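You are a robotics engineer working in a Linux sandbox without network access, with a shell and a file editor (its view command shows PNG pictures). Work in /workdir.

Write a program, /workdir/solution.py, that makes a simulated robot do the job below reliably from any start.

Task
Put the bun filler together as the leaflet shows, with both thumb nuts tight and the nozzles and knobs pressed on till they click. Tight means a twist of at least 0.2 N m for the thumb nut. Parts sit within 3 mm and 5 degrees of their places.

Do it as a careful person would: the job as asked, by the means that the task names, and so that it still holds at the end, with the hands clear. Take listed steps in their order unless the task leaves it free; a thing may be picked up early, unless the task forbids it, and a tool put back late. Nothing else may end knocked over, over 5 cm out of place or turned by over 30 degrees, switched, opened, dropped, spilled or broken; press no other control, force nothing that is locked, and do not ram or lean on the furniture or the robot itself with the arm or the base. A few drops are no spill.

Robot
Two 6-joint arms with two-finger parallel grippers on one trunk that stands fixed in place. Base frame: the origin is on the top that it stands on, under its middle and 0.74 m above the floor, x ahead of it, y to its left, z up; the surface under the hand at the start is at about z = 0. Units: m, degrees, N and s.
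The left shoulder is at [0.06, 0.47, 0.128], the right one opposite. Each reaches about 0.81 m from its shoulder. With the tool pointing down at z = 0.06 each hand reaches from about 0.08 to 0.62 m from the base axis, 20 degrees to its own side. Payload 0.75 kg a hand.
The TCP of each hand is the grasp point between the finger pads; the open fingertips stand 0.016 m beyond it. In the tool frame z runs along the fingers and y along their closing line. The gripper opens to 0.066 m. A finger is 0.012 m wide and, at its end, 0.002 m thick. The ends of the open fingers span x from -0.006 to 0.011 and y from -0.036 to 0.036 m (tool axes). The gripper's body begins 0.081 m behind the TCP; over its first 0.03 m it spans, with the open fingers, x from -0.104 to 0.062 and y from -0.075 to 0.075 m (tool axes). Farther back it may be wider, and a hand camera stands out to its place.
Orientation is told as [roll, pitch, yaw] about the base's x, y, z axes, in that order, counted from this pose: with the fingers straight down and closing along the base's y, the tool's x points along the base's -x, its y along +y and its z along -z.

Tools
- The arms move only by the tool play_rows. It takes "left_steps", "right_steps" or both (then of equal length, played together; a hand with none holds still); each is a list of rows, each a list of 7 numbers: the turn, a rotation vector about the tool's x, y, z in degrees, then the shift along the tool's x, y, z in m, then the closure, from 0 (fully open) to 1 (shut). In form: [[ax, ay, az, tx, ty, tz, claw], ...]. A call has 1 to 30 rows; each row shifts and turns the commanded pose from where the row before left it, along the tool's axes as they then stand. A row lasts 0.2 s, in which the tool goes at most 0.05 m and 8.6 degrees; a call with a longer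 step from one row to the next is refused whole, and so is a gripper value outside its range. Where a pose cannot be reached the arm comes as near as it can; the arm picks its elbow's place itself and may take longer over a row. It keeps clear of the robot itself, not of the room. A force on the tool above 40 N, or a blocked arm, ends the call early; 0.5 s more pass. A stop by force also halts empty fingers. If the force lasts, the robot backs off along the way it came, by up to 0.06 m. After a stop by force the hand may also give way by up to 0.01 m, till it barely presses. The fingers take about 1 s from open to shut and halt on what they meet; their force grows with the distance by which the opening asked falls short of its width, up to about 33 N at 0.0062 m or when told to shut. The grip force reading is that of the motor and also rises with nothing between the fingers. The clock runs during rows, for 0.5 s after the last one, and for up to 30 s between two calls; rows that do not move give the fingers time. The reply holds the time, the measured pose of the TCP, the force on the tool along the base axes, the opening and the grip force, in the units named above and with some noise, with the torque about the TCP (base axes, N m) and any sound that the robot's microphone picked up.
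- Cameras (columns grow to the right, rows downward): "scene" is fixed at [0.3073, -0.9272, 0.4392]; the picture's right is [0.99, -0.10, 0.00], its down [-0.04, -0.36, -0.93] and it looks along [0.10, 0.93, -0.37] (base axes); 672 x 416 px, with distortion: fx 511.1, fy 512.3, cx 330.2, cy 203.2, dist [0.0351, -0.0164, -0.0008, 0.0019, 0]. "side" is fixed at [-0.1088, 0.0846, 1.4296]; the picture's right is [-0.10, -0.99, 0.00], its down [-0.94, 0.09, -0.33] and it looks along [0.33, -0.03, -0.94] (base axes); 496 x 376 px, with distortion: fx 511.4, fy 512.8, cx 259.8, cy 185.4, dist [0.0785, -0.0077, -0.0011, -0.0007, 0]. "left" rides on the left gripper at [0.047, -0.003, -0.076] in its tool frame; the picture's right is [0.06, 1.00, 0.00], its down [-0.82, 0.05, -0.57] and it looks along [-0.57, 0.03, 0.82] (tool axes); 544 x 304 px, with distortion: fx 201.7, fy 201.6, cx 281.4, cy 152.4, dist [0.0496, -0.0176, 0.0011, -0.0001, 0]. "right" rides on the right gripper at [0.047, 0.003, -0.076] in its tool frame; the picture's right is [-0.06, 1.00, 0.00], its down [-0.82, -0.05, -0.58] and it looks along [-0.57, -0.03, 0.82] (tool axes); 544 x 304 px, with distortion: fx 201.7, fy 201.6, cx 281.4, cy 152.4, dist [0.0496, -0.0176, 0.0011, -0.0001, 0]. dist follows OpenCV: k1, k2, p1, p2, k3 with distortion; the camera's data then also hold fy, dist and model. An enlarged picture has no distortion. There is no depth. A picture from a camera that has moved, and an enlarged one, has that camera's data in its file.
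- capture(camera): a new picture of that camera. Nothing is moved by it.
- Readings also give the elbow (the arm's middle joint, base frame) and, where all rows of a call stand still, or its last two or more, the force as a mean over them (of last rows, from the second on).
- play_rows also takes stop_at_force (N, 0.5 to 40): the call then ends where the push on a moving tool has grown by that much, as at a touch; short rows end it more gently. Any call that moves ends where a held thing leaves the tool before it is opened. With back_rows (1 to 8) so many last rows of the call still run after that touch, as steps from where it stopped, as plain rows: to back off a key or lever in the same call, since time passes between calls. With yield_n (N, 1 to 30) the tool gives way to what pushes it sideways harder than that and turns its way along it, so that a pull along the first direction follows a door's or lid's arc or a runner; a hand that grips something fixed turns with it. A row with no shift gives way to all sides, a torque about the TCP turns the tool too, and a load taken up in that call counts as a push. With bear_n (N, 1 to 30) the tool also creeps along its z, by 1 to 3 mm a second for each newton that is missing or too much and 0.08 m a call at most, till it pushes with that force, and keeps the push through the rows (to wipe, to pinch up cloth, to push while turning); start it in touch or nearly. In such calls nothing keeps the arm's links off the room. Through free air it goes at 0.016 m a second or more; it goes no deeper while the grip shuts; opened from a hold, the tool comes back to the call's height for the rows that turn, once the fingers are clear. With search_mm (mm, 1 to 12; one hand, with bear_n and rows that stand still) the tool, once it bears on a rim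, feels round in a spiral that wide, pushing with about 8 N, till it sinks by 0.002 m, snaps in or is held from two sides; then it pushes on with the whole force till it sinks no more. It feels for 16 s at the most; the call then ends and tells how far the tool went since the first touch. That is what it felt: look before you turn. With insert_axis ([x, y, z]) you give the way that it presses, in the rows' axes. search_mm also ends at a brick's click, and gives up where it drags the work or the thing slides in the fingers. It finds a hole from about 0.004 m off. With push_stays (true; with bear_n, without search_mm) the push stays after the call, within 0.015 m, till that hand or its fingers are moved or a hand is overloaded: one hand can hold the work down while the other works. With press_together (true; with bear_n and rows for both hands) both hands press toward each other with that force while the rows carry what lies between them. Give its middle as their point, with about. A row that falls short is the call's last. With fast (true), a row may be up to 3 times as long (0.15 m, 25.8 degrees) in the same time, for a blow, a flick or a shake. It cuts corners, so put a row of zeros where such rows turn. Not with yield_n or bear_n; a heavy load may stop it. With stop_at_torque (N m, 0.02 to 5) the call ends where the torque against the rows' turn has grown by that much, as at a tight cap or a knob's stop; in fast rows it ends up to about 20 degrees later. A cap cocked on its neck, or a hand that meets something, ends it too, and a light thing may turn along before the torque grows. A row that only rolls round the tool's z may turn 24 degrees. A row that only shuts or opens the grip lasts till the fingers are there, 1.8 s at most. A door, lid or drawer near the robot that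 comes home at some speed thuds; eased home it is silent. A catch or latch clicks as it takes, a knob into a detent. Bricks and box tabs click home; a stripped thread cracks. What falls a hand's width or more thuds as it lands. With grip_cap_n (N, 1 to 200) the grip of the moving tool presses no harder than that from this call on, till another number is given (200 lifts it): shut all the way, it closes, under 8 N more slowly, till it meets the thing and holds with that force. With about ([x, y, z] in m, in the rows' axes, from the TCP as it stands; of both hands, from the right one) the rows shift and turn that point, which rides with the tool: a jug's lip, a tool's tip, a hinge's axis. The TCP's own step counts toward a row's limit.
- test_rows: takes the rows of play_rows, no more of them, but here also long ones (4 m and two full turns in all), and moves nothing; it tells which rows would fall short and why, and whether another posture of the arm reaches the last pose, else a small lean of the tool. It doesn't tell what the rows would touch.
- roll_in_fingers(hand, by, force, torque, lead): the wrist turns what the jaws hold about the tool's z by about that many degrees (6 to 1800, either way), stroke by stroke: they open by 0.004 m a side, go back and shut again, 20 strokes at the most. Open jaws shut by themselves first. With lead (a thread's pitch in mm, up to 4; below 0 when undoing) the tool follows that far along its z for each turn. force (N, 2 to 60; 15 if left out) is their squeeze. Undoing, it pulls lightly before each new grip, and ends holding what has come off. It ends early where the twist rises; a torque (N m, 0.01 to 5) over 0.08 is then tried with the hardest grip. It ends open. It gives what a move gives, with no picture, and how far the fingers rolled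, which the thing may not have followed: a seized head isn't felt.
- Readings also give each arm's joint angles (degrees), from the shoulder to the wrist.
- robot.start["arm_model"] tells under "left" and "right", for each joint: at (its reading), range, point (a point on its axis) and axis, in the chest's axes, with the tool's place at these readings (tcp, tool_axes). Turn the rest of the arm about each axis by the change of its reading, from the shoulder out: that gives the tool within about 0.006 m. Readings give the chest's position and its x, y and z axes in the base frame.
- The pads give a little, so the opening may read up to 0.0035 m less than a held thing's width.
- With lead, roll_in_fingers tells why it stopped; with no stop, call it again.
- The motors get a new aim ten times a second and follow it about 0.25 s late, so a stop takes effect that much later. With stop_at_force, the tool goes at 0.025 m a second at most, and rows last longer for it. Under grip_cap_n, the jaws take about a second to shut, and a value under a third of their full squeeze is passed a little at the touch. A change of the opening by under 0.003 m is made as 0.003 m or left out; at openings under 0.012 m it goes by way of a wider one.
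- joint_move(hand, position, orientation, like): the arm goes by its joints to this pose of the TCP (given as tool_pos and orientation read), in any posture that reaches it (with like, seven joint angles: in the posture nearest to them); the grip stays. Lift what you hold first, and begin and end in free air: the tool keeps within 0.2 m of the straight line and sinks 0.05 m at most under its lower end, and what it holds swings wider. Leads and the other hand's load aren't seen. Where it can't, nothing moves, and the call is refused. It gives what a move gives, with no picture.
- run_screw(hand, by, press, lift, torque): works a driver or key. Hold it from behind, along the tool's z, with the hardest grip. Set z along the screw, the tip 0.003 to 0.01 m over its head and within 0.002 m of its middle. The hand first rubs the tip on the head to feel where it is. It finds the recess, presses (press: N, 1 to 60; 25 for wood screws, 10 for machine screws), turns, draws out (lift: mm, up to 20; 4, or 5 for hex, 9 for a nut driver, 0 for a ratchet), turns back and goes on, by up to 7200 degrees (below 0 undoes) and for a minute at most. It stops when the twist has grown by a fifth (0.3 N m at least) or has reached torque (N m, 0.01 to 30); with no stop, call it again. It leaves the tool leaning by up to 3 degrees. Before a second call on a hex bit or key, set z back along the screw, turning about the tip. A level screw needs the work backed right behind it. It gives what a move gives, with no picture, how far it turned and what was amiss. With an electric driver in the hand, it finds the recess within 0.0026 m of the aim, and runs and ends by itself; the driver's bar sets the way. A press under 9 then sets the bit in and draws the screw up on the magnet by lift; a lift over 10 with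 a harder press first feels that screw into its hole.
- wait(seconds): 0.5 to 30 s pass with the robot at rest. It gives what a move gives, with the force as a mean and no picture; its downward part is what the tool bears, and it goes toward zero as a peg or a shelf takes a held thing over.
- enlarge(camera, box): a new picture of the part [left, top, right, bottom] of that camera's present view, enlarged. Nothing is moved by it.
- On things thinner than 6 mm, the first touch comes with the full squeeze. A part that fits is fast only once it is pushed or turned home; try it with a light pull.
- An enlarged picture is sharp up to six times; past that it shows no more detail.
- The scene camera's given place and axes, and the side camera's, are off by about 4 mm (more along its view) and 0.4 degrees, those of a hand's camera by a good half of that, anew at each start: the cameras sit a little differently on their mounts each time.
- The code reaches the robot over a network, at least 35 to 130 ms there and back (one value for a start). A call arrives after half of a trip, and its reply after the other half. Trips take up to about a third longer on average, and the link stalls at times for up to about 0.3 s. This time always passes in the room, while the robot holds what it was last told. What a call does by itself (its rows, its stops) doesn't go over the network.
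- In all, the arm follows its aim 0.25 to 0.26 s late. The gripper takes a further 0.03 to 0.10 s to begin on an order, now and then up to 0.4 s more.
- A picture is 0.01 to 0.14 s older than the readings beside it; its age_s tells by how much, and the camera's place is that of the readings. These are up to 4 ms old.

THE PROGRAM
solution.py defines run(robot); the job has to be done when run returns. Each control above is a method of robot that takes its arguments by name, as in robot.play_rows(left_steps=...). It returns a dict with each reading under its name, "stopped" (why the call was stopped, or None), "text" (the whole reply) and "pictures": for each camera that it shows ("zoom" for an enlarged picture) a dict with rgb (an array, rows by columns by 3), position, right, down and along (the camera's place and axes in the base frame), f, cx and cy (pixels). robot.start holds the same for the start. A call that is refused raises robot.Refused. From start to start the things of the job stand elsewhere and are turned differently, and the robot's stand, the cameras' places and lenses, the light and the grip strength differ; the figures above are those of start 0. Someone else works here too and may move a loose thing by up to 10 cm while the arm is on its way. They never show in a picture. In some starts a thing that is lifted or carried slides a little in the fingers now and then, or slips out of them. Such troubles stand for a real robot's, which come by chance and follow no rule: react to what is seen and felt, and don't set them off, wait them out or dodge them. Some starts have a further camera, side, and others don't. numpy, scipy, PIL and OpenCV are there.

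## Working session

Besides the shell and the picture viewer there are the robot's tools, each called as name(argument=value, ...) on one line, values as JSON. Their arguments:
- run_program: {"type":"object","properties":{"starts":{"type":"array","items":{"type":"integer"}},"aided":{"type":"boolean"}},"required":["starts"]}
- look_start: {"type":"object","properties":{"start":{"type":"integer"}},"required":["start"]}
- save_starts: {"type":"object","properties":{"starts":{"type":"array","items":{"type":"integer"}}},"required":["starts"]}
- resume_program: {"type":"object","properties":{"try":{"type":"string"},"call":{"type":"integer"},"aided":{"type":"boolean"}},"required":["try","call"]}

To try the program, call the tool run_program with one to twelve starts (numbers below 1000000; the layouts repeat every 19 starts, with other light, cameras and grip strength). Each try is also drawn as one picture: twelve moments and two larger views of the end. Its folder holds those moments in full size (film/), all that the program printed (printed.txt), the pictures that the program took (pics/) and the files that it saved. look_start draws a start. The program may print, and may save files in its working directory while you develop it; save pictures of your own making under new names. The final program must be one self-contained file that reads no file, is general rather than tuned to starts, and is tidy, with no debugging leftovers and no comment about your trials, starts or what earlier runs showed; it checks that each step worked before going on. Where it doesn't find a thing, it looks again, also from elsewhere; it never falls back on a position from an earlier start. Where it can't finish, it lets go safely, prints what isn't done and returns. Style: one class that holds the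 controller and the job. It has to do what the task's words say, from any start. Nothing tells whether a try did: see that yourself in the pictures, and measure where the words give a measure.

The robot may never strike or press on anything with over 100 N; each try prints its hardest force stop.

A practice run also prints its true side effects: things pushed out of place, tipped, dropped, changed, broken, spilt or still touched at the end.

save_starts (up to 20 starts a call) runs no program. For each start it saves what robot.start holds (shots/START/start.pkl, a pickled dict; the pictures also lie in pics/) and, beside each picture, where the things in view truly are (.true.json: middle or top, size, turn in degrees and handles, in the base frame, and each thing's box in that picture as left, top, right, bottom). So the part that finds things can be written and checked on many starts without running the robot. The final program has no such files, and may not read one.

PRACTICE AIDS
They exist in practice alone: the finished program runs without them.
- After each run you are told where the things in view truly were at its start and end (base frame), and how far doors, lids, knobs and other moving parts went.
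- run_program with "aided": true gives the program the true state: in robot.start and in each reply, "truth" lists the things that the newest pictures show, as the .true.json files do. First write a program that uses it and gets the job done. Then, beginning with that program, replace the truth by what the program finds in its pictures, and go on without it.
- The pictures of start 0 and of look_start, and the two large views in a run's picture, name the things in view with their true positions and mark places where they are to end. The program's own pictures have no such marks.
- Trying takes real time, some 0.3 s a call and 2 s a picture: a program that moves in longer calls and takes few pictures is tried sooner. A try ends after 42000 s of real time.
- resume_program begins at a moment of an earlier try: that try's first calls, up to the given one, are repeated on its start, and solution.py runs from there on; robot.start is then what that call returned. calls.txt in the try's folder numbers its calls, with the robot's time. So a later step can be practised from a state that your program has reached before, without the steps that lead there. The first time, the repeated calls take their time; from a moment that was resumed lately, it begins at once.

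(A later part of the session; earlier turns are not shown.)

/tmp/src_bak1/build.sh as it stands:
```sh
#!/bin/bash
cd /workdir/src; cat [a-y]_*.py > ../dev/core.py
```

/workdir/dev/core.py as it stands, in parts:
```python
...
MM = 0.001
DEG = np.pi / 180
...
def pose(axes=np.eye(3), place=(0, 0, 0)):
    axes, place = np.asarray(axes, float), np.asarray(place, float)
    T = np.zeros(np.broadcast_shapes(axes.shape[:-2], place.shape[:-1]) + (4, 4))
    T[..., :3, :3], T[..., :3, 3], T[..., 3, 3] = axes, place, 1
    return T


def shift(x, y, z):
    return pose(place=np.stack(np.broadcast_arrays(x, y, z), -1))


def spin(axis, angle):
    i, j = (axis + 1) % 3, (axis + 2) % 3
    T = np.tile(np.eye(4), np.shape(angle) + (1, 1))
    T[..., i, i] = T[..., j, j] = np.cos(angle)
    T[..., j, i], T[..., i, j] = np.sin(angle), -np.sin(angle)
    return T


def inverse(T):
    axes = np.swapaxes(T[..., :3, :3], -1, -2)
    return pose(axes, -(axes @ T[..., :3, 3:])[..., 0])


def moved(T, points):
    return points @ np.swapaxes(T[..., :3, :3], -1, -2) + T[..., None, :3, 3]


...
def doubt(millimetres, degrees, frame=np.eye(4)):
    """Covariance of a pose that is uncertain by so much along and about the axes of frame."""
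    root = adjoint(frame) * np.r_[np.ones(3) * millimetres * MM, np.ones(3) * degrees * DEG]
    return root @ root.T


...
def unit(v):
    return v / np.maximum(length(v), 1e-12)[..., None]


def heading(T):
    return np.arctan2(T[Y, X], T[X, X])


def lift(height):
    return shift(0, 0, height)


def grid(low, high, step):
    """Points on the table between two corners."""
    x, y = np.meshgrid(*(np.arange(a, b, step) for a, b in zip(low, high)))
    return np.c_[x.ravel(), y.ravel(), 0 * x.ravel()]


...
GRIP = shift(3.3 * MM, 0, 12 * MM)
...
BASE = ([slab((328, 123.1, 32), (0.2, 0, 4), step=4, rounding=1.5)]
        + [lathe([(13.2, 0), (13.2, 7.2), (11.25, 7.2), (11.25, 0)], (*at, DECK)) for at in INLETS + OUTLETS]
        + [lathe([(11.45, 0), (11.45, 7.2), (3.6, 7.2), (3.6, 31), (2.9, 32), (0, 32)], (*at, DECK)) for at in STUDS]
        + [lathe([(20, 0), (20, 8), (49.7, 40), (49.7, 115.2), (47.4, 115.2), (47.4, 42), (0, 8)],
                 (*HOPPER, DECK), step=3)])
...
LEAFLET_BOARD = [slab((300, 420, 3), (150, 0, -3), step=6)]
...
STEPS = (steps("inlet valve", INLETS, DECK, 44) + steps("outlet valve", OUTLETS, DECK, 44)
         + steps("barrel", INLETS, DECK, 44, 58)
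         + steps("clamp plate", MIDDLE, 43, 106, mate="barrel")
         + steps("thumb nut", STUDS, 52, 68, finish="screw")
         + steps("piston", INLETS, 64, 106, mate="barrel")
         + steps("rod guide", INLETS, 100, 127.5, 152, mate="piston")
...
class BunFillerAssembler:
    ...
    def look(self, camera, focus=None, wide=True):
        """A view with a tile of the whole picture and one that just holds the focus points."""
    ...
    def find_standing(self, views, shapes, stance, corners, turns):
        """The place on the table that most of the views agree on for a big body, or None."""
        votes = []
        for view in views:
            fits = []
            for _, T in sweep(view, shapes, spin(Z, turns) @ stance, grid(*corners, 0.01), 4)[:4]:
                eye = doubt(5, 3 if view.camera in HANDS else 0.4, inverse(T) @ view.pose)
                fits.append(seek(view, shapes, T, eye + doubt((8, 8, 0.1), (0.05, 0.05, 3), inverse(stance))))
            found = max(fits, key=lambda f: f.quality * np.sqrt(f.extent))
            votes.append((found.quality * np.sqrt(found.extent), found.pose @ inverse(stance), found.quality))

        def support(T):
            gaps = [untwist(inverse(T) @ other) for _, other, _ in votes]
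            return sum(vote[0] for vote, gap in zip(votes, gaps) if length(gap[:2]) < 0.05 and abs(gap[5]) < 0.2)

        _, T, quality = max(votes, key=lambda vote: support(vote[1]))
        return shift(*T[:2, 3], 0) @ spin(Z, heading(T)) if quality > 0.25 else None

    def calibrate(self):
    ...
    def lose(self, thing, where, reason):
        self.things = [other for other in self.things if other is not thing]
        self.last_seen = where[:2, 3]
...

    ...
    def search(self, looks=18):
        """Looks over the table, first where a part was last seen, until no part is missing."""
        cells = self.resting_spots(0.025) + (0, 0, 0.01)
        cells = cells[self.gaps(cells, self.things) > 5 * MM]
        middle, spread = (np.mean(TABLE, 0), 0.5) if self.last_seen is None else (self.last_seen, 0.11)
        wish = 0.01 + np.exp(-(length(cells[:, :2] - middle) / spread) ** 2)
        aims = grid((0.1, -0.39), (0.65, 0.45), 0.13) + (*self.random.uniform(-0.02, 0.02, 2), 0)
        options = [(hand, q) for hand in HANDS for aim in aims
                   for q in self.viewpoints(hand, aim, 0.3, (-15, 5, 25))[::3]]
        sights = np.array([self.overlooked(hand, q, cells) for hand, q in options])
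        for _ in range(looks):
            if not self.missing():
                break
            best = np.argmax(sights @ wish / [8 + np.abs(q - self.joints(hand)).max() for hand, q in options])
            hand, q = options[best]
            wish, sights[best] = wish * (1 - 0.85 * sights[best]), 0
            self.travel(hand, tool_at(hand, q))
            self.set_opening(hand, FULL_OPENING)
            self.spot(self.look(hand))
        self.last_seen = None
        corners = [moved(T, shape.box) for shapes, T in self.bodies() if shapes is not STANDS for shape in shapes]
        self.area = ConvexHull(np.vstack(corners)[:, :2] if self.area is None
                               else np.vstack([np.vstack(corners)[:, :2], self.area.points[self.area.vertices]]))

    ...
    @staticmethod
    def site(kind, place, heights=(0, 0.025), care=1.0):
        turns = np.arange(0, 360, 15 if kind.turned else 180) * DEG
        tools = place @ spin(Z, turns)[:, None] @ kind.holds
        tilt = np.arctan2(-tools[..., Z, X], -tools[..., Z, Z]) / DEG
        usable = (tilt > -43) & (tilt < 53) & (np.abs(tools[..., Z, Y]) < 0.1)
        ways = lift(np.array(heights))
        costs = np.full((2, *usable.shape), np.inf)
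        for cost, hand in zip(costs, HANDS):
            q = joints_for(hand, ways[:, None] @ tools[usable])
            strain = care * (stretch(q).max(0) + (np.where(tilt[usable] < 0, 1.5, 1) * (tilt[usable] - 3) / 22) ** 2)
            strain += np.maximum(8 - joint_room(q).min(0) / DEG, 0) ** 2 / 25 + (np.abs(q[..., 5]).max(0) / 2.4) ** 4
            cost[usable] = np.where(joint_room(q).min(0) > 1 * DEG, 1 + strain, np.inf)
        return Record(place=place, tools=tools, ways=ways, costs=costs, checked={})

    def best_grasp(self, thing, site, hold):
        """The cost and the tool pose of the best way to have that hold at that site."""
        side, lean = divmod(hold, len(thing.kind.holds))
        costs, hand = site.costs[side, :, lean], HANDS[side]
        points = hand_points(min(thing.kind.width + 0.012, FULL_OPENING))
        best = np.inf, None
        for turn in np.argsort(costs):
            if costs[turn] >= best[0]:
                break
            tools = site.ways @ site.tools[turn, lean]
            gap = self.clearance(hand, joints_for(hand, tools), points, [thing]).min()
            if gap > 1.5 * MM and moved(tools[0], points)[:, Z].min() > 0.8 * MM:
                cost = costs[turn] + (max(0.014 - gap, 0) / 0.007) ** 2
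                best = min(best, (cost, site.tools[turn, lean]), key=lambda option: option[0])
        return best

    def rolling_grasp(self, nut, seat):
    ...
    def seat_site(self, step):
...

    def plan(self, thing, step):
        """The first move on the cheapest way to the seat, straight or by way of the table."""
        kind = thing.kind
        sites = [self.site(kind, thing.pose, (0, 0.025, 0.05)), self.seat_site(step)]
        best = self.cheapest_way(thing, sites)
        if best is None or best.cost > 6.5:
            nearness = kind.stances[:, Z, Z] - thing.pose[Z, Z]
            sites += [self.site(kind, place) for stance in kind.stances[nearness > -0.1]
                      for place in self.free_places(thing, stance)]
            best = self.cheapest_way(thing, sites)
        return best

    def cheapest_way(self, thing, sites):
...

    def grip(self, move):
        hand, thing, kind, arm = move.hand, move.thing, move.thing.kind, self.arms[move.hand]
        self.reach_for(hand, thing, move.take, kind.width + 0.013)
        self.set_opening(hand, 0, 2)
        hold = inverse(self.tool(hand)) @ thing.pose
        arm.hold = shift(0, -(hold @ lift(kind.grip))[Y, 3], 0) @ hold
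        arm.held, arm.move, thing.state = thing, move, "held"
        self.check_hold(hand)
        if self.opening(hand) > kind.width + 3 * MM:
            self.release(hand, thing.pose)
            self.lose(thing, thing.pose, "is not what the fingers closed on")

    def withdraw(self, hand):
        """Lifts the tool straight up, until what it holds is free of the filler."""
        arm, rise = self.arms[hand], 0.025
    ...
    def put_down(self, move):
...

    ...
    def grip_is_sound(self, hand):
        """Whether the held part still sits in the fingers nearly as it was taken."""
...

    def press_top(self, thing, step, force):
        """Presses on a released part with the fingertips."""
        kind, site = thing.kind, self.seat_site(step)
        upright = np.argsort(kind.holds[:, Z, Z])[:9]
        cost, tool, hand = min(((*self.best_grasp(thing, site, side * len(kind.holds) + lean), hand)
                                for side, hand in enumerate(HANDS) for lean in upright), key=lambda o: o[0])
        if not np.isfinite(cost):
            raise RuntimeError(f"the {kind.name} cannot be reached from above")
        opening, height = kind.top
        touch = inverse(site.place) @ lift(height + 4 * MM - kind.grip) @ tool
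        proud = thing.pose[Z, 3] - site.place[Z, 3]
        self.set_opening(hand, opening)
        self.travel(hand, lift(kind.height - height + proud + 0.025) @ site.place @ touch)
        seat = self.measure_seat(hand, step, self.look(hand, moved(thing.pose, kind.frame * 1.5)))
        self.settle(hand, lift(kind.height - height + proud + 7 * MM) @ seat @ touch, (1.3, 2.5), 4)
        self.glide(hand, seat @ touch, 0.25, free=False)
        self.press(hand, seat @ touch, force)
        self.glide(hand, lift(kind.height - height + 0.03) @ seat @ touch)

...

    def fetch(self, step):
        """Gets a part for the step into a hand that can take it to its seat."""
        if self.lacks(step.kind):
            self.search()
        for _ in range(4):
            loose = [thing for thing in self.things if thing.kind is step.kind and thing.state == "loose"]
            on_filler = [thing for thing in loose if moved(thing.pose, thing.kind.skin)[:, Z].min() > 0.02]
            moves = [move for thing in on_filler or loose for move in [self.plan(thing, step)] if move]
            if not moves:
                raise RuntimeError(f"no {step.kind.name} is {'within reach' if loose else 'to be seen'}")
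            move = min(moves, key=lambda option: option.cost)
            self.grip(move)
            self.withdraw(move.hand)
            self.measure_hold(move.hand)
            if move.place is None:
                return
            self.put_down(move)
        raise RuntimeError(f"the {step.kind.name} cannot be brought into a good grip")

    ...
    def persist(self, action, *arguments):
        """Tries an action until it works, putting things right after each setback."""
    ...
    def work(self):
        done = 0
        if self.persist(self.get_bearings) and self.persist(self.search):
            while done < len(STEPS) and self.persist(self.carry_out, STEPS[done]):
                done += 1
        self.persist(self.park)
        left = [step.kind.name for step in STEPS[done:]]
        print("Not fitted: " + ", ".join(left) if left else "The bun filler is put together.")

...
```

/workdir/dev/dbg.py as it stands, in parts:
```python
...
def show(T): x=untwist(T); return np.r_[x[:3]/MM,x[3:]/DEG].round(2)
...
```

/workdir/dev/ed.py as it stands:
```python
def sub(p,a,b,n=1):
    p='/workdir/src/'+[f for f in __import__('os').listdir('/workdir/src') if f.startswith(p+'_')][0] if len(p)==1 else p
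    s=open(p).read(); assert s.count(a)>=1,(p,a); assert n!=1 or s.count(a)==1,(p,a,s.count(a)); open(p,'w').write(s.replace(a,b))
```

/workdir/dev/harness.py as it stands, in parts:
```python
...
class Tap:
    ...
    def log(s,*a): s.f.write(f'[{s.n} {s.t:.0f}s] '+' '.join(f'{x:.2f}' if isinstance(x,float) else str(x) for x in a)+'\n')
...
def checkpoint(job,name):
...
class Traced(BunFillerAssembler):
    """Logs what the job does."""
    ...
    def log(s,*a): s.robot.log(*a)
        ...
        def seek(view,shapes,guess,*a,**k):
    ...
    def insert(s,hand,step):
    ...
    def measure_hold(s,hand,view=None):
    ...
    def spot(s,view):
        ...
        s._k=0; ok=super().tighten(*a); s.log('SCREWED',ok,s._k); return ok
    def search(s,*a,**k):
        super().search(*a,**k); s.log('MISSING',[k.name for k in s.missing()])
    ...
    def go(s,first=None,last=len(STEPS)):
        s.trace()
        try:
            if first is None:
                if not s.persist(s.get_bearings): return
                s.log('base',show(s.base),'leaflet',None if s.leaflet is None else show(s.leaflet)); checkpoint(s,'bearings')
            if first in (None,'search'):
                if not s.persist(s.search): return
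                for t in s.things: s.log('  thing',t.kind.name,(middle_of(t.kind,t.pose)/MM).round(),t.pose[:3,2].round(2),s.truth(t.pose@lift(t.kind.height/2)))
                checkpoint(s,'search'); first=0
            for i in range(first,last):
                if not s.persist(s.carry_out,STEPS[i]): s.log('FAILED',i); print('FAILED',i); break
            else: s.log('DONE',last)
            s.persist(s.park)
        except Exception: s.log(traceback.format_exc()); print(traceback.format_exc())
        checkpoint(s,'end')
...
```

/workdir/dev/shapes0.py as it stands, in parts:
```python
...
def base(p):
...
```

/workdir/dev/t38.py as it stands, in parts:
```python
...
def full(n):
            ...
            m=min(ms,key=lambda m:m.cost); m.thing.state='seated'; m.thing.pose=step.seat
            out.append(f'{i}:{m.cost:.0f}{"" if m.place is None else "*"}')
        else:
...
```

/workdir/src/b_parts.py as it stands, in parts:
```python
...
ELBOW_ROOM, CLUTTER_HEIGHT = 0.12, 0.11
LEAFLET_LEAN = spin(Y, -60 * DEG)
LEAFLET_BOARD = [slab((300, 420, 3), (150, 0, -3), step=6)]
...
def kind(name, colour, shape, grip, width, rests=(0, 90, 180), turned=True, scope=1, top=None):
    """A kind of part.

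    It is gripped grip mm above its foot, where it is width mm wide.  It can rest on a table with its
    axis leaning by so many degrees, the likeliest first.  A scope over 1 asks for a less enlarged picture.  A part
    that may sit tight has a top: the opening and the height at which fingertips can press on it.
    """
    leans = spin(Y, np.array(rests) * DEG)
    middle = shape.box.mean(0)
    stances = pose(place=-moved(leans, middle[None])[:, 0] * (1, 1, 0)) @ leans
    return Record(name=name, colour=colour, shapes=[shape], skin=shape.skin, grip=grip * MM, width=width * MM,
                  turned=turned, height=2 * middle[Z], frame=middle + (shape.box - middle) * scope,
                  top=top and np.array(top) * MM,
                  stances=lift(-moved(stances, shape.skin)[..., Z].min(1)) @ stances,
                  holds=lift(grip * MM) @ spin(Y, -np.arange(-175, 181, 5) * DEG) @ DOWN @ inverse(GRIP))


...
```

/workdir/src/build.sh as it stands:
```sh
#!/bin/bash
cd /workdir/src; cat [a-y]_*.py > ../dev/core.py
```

```bash
cd /workdir; git init -q . 2>/dev/null; cp -r src /tmp/src_before_skew; PYTHONPATH=dev python - <<'E'
from ed import sub
sub('b','''    that may sit tight has a top: the opening and the height at which fingertips can press on it.
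    """
''','''    that may sit tight has a top: the opening and the height at which fingertips can press on it.  Where room is
    short it is taken askew: a round part aslant, which the pads put right, a long one off its middle.
    """
    slants = lift(grip * MM) @ spin(X, SKEWS * 8 * DEG) @ lift(-grip * MM)
''')
sub('b','''                  top=top and np.array(top) * MM,
''','''                  top=top and np.array(top) * MM, skews=slants if turned else shift(SKEWS * 17 * MM, 0, 0),
''')
sub('b','''LEAFLET_LEAN = spin''','''SKEWS = np.array([0, 1, -1, 2, -2])
LEAFLET_LEAN = spin''')
sub('g','''    def site(kind, place, heights=(0, 0.025), care=1.0):
        turns = np.arange(0, 360, 15 if kind.turned else 180) * DEG
        tools = place @ spin(Z, turns)[:, None] @ kind.holds
        tilt = np.arctan2(-tools[..., Z, X], -tools[..., Z, Z]) / DEG
        usable = (tilt > -43) & (tilt < 53) & (np.abs(tools[..., Z, Y]) < 0.1)
''','''    def site(kind, place, heights=(0, 0.025), care=1.0, askew=False):
        turns = spin(Z, np.arange(0, 360, 15 if kind.turned else 180) * DEG)
        skews = np.arange(len(SKEWS) if askew else 1)
        tools = (place @ turns @ kind.skews[skews, None]).reshape(-1, 1, 4, 4) @ kind.holds
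        tilt, slant = np.arctan2(-tools[..., Z, X], -tools[..., Z, Z]) / DEG, np.abs(tools[..., Z, Y])
        usable = (tilt > -43) & (tilt < 53) & (slant < (0.3 if askew else 0.1))
        awkward = np.maximum(2 * np.abs(SKEWS[skews]).repeat(len(turns))[:, None], 15 * slant * askew)[usable]
''')
sub('g','''1 + strain, np.inf)''','''1 + strain + awkward, np.inf)''')
sub('g','''            if gap > 1.5 * MM and moved(tools[0], points)[:, Z].min() > 0.8 * MM:
                cost = costs[turn] + (max(0.014 - gap, 0) / 0.007) ** 2
                best = min(best, (cost, site.tools[turn, lean]), key=lambda option: option[0])
        return best
''','''            if gap > -3 * MM and moved(tools[0], points)[:, Z].min() > 0.8 * MM:
                cost = costs[turn] + (max(0.014 - gap, 0) / 0.007) ** 2 + (max(0.004 - gap, 0) / 0.0012) ** 2
                best = min(best, (cost, site.tools[turn, lean]), key=lambda option: option[0])
        return best

    def easiest_move(self, thing, site, leans=None):
        """The best way to get the fingers round a part at a site, with any of these leans."""
        count, least = len(thing.kind.holds), site.costs.min(1).ravel()
        best = Record(cost=np.inf)
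        for hold in np.argsort(least):
            if least[hold] < best.cost and (leans is None or hold % count in leans):
                cost, take = self.best_grasp(thing, site, hold)
                if cost < best.cost:
                    best = Record(thing=thing, cost=cost, hand=HANDS[hold // count], hold=hold, take=take)
        return best
''')
sub('g','''    def plan(self, thing, step):
        """The first move on the cheapest way to the seat, straight or by way of the table."""
        kind = thing.kind
        sites = [self.site(kind, thing.pose, (0, 0.025, 0.05)), self.seat_site(step)]
        best = self.cheapest_way(thing, sites)
        if best is None or best.cost > 6.5:
''','''    def resting_site(self, thing, askew=False):
        return self.site(thing.kind, thing.pose, (0, 0.025, 0.05), askew=askew)

    def plan(self, thing, step):
        """The first move on the cheapest way to the seat, straight or by way of the table."""
        kind = thing.kind
        sites = [self.resting_site(thing), self.seat_site(step)]
        best = self.cheapest_way(thing, sites)
        if best is None or best.cost > 6.5:
            sites[0] = self.resting_site(thing, askew=True)
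''')
sub('h','''        hold = inverse(self.tool(hand)) @ thing.pose
        arm.hold = shift(0, -(hold @ lift(kind.grip))[Y, 3], 0) @ hold
''','''        hold = inverse(self.tool(hand)) @ thing.pose @ lift(kind.grip)
        righting = Rotation.from_rotvec(np.cross(hold[:3, Z], unit(hold[:3, Z] * (1, 0, 1)))).as_matrix()
        arm.hold = pose(righting @ hold[:3, :3], hold[:3, 3] * (1, 0, 1)) @ lift(-kind.grip)
''')
sub('h','''    def grip(self, move):
''','''    def pick_up(self, move):
''')
sub('h','''            self.lose(thing, thing.pose, "is not what the fingers closed on")
''','''            self.lose(thing, thing.pose, "is not what the fingers closed on")
        self.withdraw(hand)
        self.measure_hold(hand)
''')
sub('h','''            self.grip(move)
            self.withdraw(move.hand)
            self.measure_hold(move.hand)
            if move.place is None:
                return
            self.put_down(move)
''','''            self.pick_up(move)
            if move.place is not None:
                self.put_down(move)
            elif self.grip_is_sound(move.hand):
                return
            else:
                self.set_aside(move.hand)
''')
sub('h','''        upright = np.argsort(kind.holds[:, Z, Z])[:9]
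        cost, tool, hand = min(((*self.best_grasp(thing, site, side * len(kind.holds) + lean), hand)
                                for side, hand in enumerate(HANDS) for lean in upright), key=lambda o: o[0])
        if not np.isfinite(cost):
            raise RuntimeError(f"the {kind.name} cannot be reached from above")
        opening, height = kind.top
        touch = inverse(site.place) @ lift(height + 4 * MM - kind.grip) @ tool
''','''        move = self.easiest_move(thing, site, np.argsort(kind.holds[:, Z, Z])[:9])
        if not np.isfinite(move.cost):
            raise RuntimeError(f"the {kind.name} cannot be reached from above")
        hand, (opening, height) = move.hand, kind.top
        touch = inverse(site.place) @ lift(height + 4 * MM - kind.grip) @ move.take
''')
sub('h','''    def fetch(self, step):
''','''    def make_room(self):
        """Moves those parts to a free place that the growing filler would hem in before their turn."""
        for thing in list(self.things):
            site, present = self.resting_site(thing, askew=True), self.things
            turn = max(number for number, step in enumerate(STEPS) if step.kind is thing.kind)
            move = self.easiest_move(thing, site)
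            self.things = present + [Record(kind=step.kind, pose=step.seat, state="seated") for step in STEPS[:turn]]
            later, self.things = self.easiest_move(thing, site), present
            if later.cost > max(move.cost + 2, 8):
                self.pick_up(move)
                self.set_aside(move.hand)

    def fetch(self, step):
''')
sub('h','''        if self.persist(self.get_bearings) and self.persist(self.search):
            while''','''        if self.persist(self.get_bearings) and self.persist(self.search):
            self.persist(self.make_room)
            while''')
sub('e','''        return shift(*T[:2, 3], 0) @ spin(Z, heading(T)) if quality > 0.25 else None
''','''        return on_table(T) if quality > 0.25 else None

    def measure_leaflet(self, view):
        """Corrects the leaflet's place by a calibrated view, if that shows enough of it."""
        spread = doubt((10, 20, 0.5), (0.2, 0.2, 1.5), inverse(LEAFLET_LEAN))
        found = seek(view, LEAFLET_BOARD, self.leaflet @ LEAFLET_LEAN, spread, [(BASE, self.base)])
        if found.quality > 0.7 and found.extent > 25:
            self.leaflet = on_table(found.pose @ inverse(LEAFLET_LEAN))
''')
sub('a','''def grid(low''','''def on_table(T):
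    return shift(*T[:2, 3], 0) @ spin(Z, heading(T))


def grid(low''')
sub('f','''            self.spot(self.look(hand))
''','''            view = self.look(hand)
            self.measure_leaflet(view)
            self.spot(view)
''')
sub('/workdir/dev/harness.py','''                checkpoint(s,'search'); first=0
''','''                s.log('leaflet',show(s.leaflet)); checkpoint(s,'search'); first='room'
            if first=='room':
                s.persist(s.make_room); checkpoint(s,'room'); first=0
''')
sub('/workdir/dev/harness.py','''    def search(s,*a,**k):''','''    def pick_up(s,m):
        s.log('PICK',m.thing.kind.name,m.hand,(m.thing.pose[:3,3]/MM).round(),'cost',float(m.cost),'slant',float(m.take[2,1]/DEG),'lean',float(np.arctan2(-m.take[2,0],-m.take[2,2])/DEG)); super().pick_up(m)
    def set_aside(s,h):
        super().set_aside(h); s.log('ASIDE',(s.arms[h].move.place[:3,3]/MM).round())
    def search(s,*a,**k):''')
E
rm -rf .git; bash src/build.sh; cd dev; cat > t45.py <<'E'
from t38 import *
for n in map(int,sys.argv[1:]):
  for dx in (None,.150):
    s=full(n); out=[]
    if dx:
        if n not in (13,16,17,8): continue
        s.leaflet=shift(s.base[0,3]+dx-s.leaflet[0,3],0,0)@s.leaflet
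    t=time.process_time()
    def pick(m): out.append(f'ROOM {m.thing.kind.name} {m.hand[0]} c{m.cost:.0f} sl{m.take[2,1]/DEG:.0f}'); s.arms={m.hand:Record(move=m)}
    def put(m): m.thing.pose=m.place; out.append(f'->{(m.place[:2,3]/MM).round()}')
    s.pick_up=pick; s.put_down=put; s.make_room(); out.append('%.0fs'%(time.process_time()-t))
    for i,step in enumerate(STEPS):
        loose=[t for t in s.things if t.kind is step.kind and t.state=='loose']; t=time.process_time()
        ms=[m for t in loose for m in [s.plan(t,step)] if m]; t=time.process_time()-t
        if ms:
            m=min(ms,key=lambda m:m.cost); off=(inverse(m.thing.pose)@m.take@GRIP)[0,3]; m.thing.state='seated'; m.thing.pose=step.seat
            out.append(f'{i}:{m.cost:.0f}{"" if m.place is None else "*"}'+(f'/sl{m.take[2,1]/DEG:.0f}' if abs(m.take[2,1])>.1 else '')+('/off' if abs(off)>.01 and not step.kind.turned else '')+(f'({t:.0f}s)' if t>8 else ''))
        else:
            if loose: out.append(f'{i}:NONE'); s.things=[t for t in s.things if t is not loose[0]]
            s.things.append(Record(kind=step.kind,state='seated',pose=step.seat))
    print(n,dx,' '.join(out),flush=True)
E
(python t45.py 16 13 17 8 0 1 2 3 > /tmp/a.txt 2>&1 & python t45.py 4 5 6 7 9 10 11 12 14 15 18 > /tmp/b.txt 2>&1; wait); cat /tmp/a.txt /tmp/b.txt
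```

```text
16 None ROOM push bar r c9 sl0 ->[155. -25.] 1s 0:4 1:4 2:4 3:4 4:2 5:5 6:7* 7:4 9:3 10:2 11:4 12:3 13:3 16:19* 18:3
16 0.15 ROOM push bar r c9 sl0 ->[155. -25.] 1s 0:4 1:4 2:4 3:4 4:2 5:5 6:7* 7:4 9:3 10:2 11:4 12:3 13:3 16:19* 18:3
13 None 2s 0:4 1:7 2:4 3:12*/sl-8 4:4* 5:4* 6:5* 7:4 9:3 10:2 11:4 12:3 13:5* 16:17* 18:3
13 0.15 2s 0:4 1:7 2:4 3:11*/sl-8 4:4* 5:4* 6:5* 7:4 9:3 10:2 11:4 12:3 13:5* 16:17* 18:3
17 None 1s 0:6* 1:6* 2:4 3:6* 4:4* 5:11*/sl16 6:5* 7:4 9:3 10:2 11:4 12:3 13:5 16:18* 18:3
17 0.15 1s 0:6* 1:6* 2:4 3:6* 4:4* 5:11*/sl16 6:5* 7:4 9:3 10:2 11:4 12:3 13:5 16:18* 18:3
8 None 1s 0:6* 1:10* 2:4 3:4 4:4* 5:4* 6:5* 7:3 9:3 10:3 11:3 12:3 13:4* 16:18* 18:4
8 0.15 1s 0:6* 1:10*/sl-8 2:4 3:4 4:4* 5:4* 6:5* 7:3 9:3 10:3 11:3 12:3 13:4* 16:18* 18:4
0 None 1s 0:5 1:6 2:4 3:4 4:5 5:4* 6:3 7:6 9:4 10:6 11:5 12:7/sl8 13:6* 16:18* 18:2
1 None 3s 0:4 1:7 2:4 3:4 4:3 5:5 6:6 7:4 9:4 10:6 11:4 12:4 13:6 16:18* 18:2
2 None 0s 0:4 1:6 2:5 3:8 4:3 5:4 6:7* 7:3 9:4 10:6 11:5 12:7 13:7* 16:23* 18:4*
3 None 0s 0:4 1:4 2:4 3:6* 4:4* 5:4* 6:5* 7:4 9:3 10:5 11:4 12:3 13:5* 16:19* 18:3
4 None 0s 0:4 1:6* 2:6* 3:6* 4:2 5:2 6:3 7:5* 9:2 10:5* 11:3 12:6* 13:2 16:17* 18:3
5 None 0s 0:4 1:4 2:5 3:6* 4:6 5:4* 6:5* 7:3 9:3 10:2 11:4 12:3 13:4* 16:19* 18:3
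6 None 1s 0:5 1:7 2:4 3:7 4:3 5:7 6:6 7:5* 9:5 10:5 11:5 12:5 13:6 16:18* 18:2
7 None 0s 0:4 1:6* 2:5 3:6* 4:2 5:4* 6:5* 7:4 9:3 10:2 11:4 12:3 13:4* 16:19* 18:2
9 None 0s 0:4 1:5 2:4 3:4 4:2 5:4 6:4 7:5* 9:4 10:5 11:5 12:6 13:5 16:19* 18:2
10 None 0s 0:6 1:4 2:4 3:4 4:4 5:5* 6:7* 7:5 9:6 10:4 11:6 12:5 13:7* 16:26*/sl15 18:3
11 None 1s 0:4 1:4 2:4 3:4 4:3 5:5 6:5 7:4 9:4 10:3 11:4 12:3 13:4 16:21* 18:2
12 None 0s 0:8 1:6* 2:4 3:4 4:6 5:5* 6:7* 7:11 9:6 10:4 11:7 12:5 13:6 16:18* 18:3
14 None 1s 0:5 1:6 2:4 3:6 4:4 5:2 6:6* 7:6* 9:5 10:3 11:6 12:4 13:6* 16:18* 18:2
15 None 0s 0:4 1:4 2:4 3:4 4:4 5:4* 6:5* 7:4 9:3 10:2 11:4 12:3 13:5* 16:18* 18:3
18 None 0s 0:4 1:4 2:4 3:6* 4:2 5:4* 6:5* 7:4 9:3 10:3 11:4 12:3 13:5* 16:19* 18:4
```

```bash
cd /workdir; cat > solution.py <<'E'
import sys; sys.path.insert(0,'/workdir/dev')
from harness import *
def run(robot): Traced(Tap(robot)).go()
E
cp solution.py dev/traced_solution.py
```

```text
(no output)
```

run_program(starts=[16], aided=true)

```text
start 16: the program ran to its end; ended at 1083 s after 818 calls; force stops 0; side effects: none; picture: runs/040_start16/film.png
truly, at the start (base frame, m): filler base middle [0.397, -0.03, 0.076], turned -90.0 degrees; inlet valve middle [0.302, -0.035, 0.011], turned 45.0 degrees; outlet valve middle [0.171, -0.299, 0.011], turned -130.0 degrees; pump barrel middle [0.238, 0.057, 0.035], turned 120.0 degrees; piston middle [0.276, -0.115, 0.044], turned 5.0 degrees; rod guide middle [0.244, -0.036, 0.008], turned -44.0 degrees; inlet valve middle [0.139, -0.199, 0.011], turned -5.0 degrees; outlet valve middle [0.473, -0.238, 0.011], turned 22.0 degrees; pump barrel middle [0.101, 0.169, 0.035], turned 51.0 degrees; piston middle [0.366, -0.373, 0.044], turned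 -2.0 degrees; rod guide middle [0.292, -0.409, 0.008], turned 34.0 degrees; clamp plate middle [0.298, 0.352, 0.005], turned 83.0 degrees; push bar middle [0.496, 0.023, 0.007], turned 95.0 degrees; hopper lid middle [0.511, 0.283, 0.018], turned 119.0 degrees; thumb nut middle [0.22, -0.319, 0.011], turned 12.0 degrees; nozzle middle [0.493, -0.44, 0.018], turned -9.0 degrees
truly, at the end (base frame, m): filler base middle [0.398, -0.03, 0.076], turned -90.0 degrees; inlet valve middle [0.416, -0.117, 0.047], turned 75.0 degrees; outlet valve middle [0.359, -0.117, 0.047], turned -145.0 degrees; pump barrel middle [0.414, -0.064, 0.071], turned 90.0 degrees; piston middle [0.414, -0.064, 0.108], turned -11.0 degrees; rod guide middle [0.413, -0.118, 0.108], turned -60.0 degrees; inlet valve middle [0.415, -0.063, 0.047], turned -34.0 degrees; outlet valve middle [0.359, -0.064, 0.047], turned 37.0 degrees; pump barrel middle [0.414, -0.117, 0.071], turned 1.0 degrees; piston middle [0.414, -0.117, 0.108], turned 31.0 degrees; rod guide middle [0.414, -0.064, 0.108], turned 76.0 degrees; clamp plate middle [0.415, -0.091, 0.048], turned 90.0 degrees; push bar middle [0.496, 0.023, 0.007], turned 95.0 degrees; hopper lid middle [0.511, 0.283, 0.018], turned 119.0 degrees; thumb nut middle [0.415, -0.005, 0.063], turned 50.0 degrees; nozzle middle [0.493, -0.44, 0.018], turned -9.0 degrees
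Setback: no push bar is within reach
Setback: no push bar is within reach
Setback: no push bar is within reach
Setback: no push bar is within reach
Setback: no push bar is within reach
Setback: no push bar is within reach
Setback: no push bar is within reach
FAILED 13
```

```bash
cd /workdir; ./sm 040 16; ./lg 040 16 | grep -E "leaflet|thing|checkpoint (search|room)|PICK|ASIDE" | head -40; ./lg 040 16 | grep -E " turn "
```

```text
[69 114s] base [400.33 -27.51 0. -0. -0. -90.27] leaflet [561.48 -85.48 0. 0. 0. -1.59]
 218s] MISSING []
218s 0 inlet: <right 5/5 3.9> press(16,False) =[-0.3 0.1 0.8 1. 0.6 0.]  [-3. -2. 0.] tilt 0
258s 1 inlet: <right 0/0 3.7> press(16,False) =[-0. -0.1 1.2 -0.1 -0.2 0.]  [-2. -2. 0.] tilt 2
293s 2 outlet: press(16,False) =[0.1 0.1 -0.1 0.1 0. 0.]  [-2. -3. 0.] tilt 1
326s 3 outlet: press(16,False) =[-0.2 0. 0.9 0.5 0.2 0.]  [-2. -2. 0.] tilt 2
361s 4 barrel: <right 25/25 5.6> press(6,False) =[-0.1 0. -1.8 0.1 -0. -0.]  [-4. -3. -0.] tilt 0
390s 5 barrel: press(6,False) =[0.2 0.1 -0.6 -0.2 0.1 0.]  [-2. -3. -0.] tilt 0
424s 6 clamp: <0s> <right 5/5 2.6> press(6,False) =[-0. -0.1 -0.4 -0.1 0.4 0.6]  [-2. -3. 1.] tilt 0
488s 7 thumb: <right 20/20 4.0> =[0.1 0.3 8.9 -0.4 -1.4 0.]  [-2. -1. 8.] tilt 0 strokesright64tilt-9,-3/e49 screwed(True,37) =[0.1 0.1 1.5 -0.5 -1. 0.]  [-2. -1. 0.] tilt 0
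694s 8 thumb: <right 0/0 2.1> =[-0.8 -0.4 6.9 -1. -0.4 -0.]   strokesright120tilt0,-0/e84 screwed(True,23) =[-0.7 -0.4 -0.6 -0.9 -0.6 -0.]  
871s 9 piston: <right 15/15 3.3> press(16,False) =[-0. 0.1 0.5 0.2 0.1 0.]  [-3. -2. 0.] tilt 0
933s 10 piston: <right 5/5 2.5> press(16,False) =[-0.2 -0.3 1. -0.5 -0.5 -0.]  [-3. -1. 0.] tilt 0
988s 11 rod: <right 15/15 4.0> press(16,False) =[-0.1 -0.6 -1.4 -0.2 0. 0.]  [-3. -2. 0.] tilt 0
1024s 12 rod: <right 5/5 3.1> press(16,False) =[0.3 -0.3 1.2 -0.2 0.6 0.]  [-2. -1. 0.] tilt 0
1062s 13 push: !!Setback: no push bar is within reach
1065s 13 push: !!Setback: no push bar is within reach
1067s 13 push: !!Setback: no push bar is within reach
1069s 13 push: !!Setback: no push bar is within reach
1071s 13 push: !!Setback: no push bar is within reach
1073s 13 push: !!Setback: no push bar is within reach
1075s 13 push: !!Setback: no push bar is within reach
[814 1075s] FAILED 13
[69 114s] base [400.33 -27.51 0. -0. -0. -90.27] leaflet [561.48 -85.48 0. 0. 0. -1.59]
[134 218s] thing rod guide [247. -34. 7.] [0. 0. 1.] truth rod guide [-3. -2. 1.] tilt 0
[134 218s] thing thumb nut [200. -133. 12.] [0. 0. 1.] 
[134 218s] thing outlet valve [173. -298. 10.] [0. 0. 1.] truth outlet valve [-2. -1. 1.] tilt 0
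[134 218s] thing knob [512. -99. 9.] [0. 0. 1.] 
[134 218s] thing inlet valve [305. -33. 11.] [0. 0. 1.] truth inlet valve [-3. -2. 0.] tilt 0
[134 218s] thing barrel [241. 60. 32.] [0. 0. 1.] truth pump barrel [-3. -3. 3.] tilt 0
[134 218s] thing piston [279. -114. 43.] [0. 0. 1.] truth piston [-3. -1. 1.] tilt 0
[134 218s] thing thumb nut [222. -316. 13.] [0. 0. 1.] truth thumb nut [-2. -3. -2.] tilt 0
[134 218s] thing knob [406. -270. 9.] [0. 0. 1.] 
[134 218s] thing outlet valve [477. -238. 11.] [0. 0. 1.] truth outlet valve [-4. -0. -0.] tilt 0
[134 218s] thing lid [516. 285. 18.] [0. 0. 1.] truth hopper lid [-5. -2. 0.] tilt 0
[134 218s] thing rod guide [294. -411. 8.] [0. 0. 1.] truth rod guide [-2. 2. 0.] tilt 0
[134 218s] thing push bar [501. 22. 5.] [0. 0. 1.] truth push bar [-5. 1. 2.] tilt 0
[134 218s] thing inlet valve [141. -199. 10.] [0. 0. 1.] truth inlet valve [-2. 0. 1.] tilt 0
[134 218s] thing clamp plate [304. 354. 6.] [0. 0. 1.] truth clamp plate [-6. -2. -1.] tilt 0
[134 218s] thing nozzle [566. -344. 18.] [0.23 0.97 0.] 
[134 218s] thing nozzle [497. -441. 15.] [0.99 -0.15 0.] truth nozzle [-4. 1. 3.] tilt 90
[134 218s] thing barrel [105. 173. 35.] [0. 0. 1.] truth pump barrel [-4. -4. 0.] tilt 0
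[134 218s] thing piston [371. -372. 44.] [0. 0. 1.] truth piston [-5. -1. -0.] tilt 0
[134 218s] leaflet [555.25 -57.41 0. 0. 0. -0.33]
[134 218s] checkpoint search
[134 218s] checkpoint room
[134 218s] PICK inlet valve right [141. -199. -1.] cost 3.90 slant 0.00 lean 5.00
[162 258s] PICK inlet valve right [305. -33. -0.] cost 3.75 slant 0.00 lean 0.00
[190 293s] PICK outlet valve right [477. -238. 0.] cost 3.74 slant 0.00 lean 0.00
[218 326s] PICK outlet valve right [173. -298. -1.] cost 3.74 slant 0.00 lean 0.00
[247 361s] PICK barrel right [241. 60. -3.] cost 2.33 slant 0.00 lean 10.00
[271 390s] PICK barrel right [105. 173. -0.] cost 5.62 slant 0.00 lean 25.00
[299 424s] PICK clamp plate left [304. 354. 1.] cost 4.70 slant 0.00 lean 0.00
[314 448s] PICK clamp plate right [131. 75. 0.] cost 2.61 slant 0.00 lean 5.00
[343 488s] PICK thumb nut right [222. -316. 2.] cost 4.02 slant 0.00 lean 20.00
[531 694s] PICK thumb nut right [200. -133. 1.] cost 2.12 slant 0.00 lean 0.00
[663 871s] PICK piston right [279. -114. -1.] cost 3.34 slant 0.00 lean 15.00
[705 933s] PICK piston right [371. -372. 0.] cost 2.47 slant 0.00 lean 5.00
[742 988s] PICK rod guide right [294. -411. -0.] cost 4.00 slant 0.00 lean 15.00
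[772 1024s] PICK rod guide right [247. -34. -1.] cost 3.13 slant 0.00 lean 5.00
[374 526s] turn 1 [0.3 1.3 -7.] twist 0.01 windup 0.62
[392 545s] turn 4 [1.8 3. 3.2] twist 0.11 windup 0.69
[405 559s] turn 7 [0.7 0.9 -0.6] twist 0.09 windup 0.81
[413 568s] turn 9 [0.6 0.9 -0.4] twist 0.11 windup 1.34
[429 585s] turn 13 [0.6 0.6 -0.5] twist 0.09 windup 0.81
[453 611s] turn 19 [0.4 0.5 -1.1] twist 0.03 windup 0.91
[465 624s] turn 22 [0.3 0.6 -0.7] twist 0.13 windup 1.34
[477 637s] turn 25 [0.7 1.2 0.4] twist 0.07 windup 0.89
[489 650s] turn 28 [0.9 1.4 -0.7] twist 0.15 windup 0.97
[501 662s] turn 31 [0.6 1.2 0.] twist 0.06 windup 0.52
[505 668s] turn 32 [1. 1.4 0.] twist 0.11 windup 0.41
[521 685s] turn 36 [0.1 -0.1 0.2] twist 0.39 windup 1.76
[525 689s] turn 37 [0.1 0.3 0.3] twist 0.37 windup 1.61
[562 734s] turn 1 [1.4 1.2 -0.7] twist -0.01 windup 0.50
[591 772s] turn 7 [0.4 1.2 -0.] twist 0.07 windup 0.72
[615 805s] turn 13 [1.3 0.9 2.4] twist 0.05 windup 0.72
[641 841s] turn 19 [4.5 -0.2 -0.9] twist 0.17 windup 0.49
[645 847s] turn 20 [5.9 -0.7 -0.9] twist 0.20 windup 0.40
[649 852s] turn 21 [5.8 -0.5 -1.2] twist 0.26 windup 0.19
[653 858s] turn 22 [6. -0.6 -1.3] twist 0.19 windup 0.29
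[657 864s] turn 23 [5.7 -0.6 -1.7] twist 0.25 windup 0.24
```

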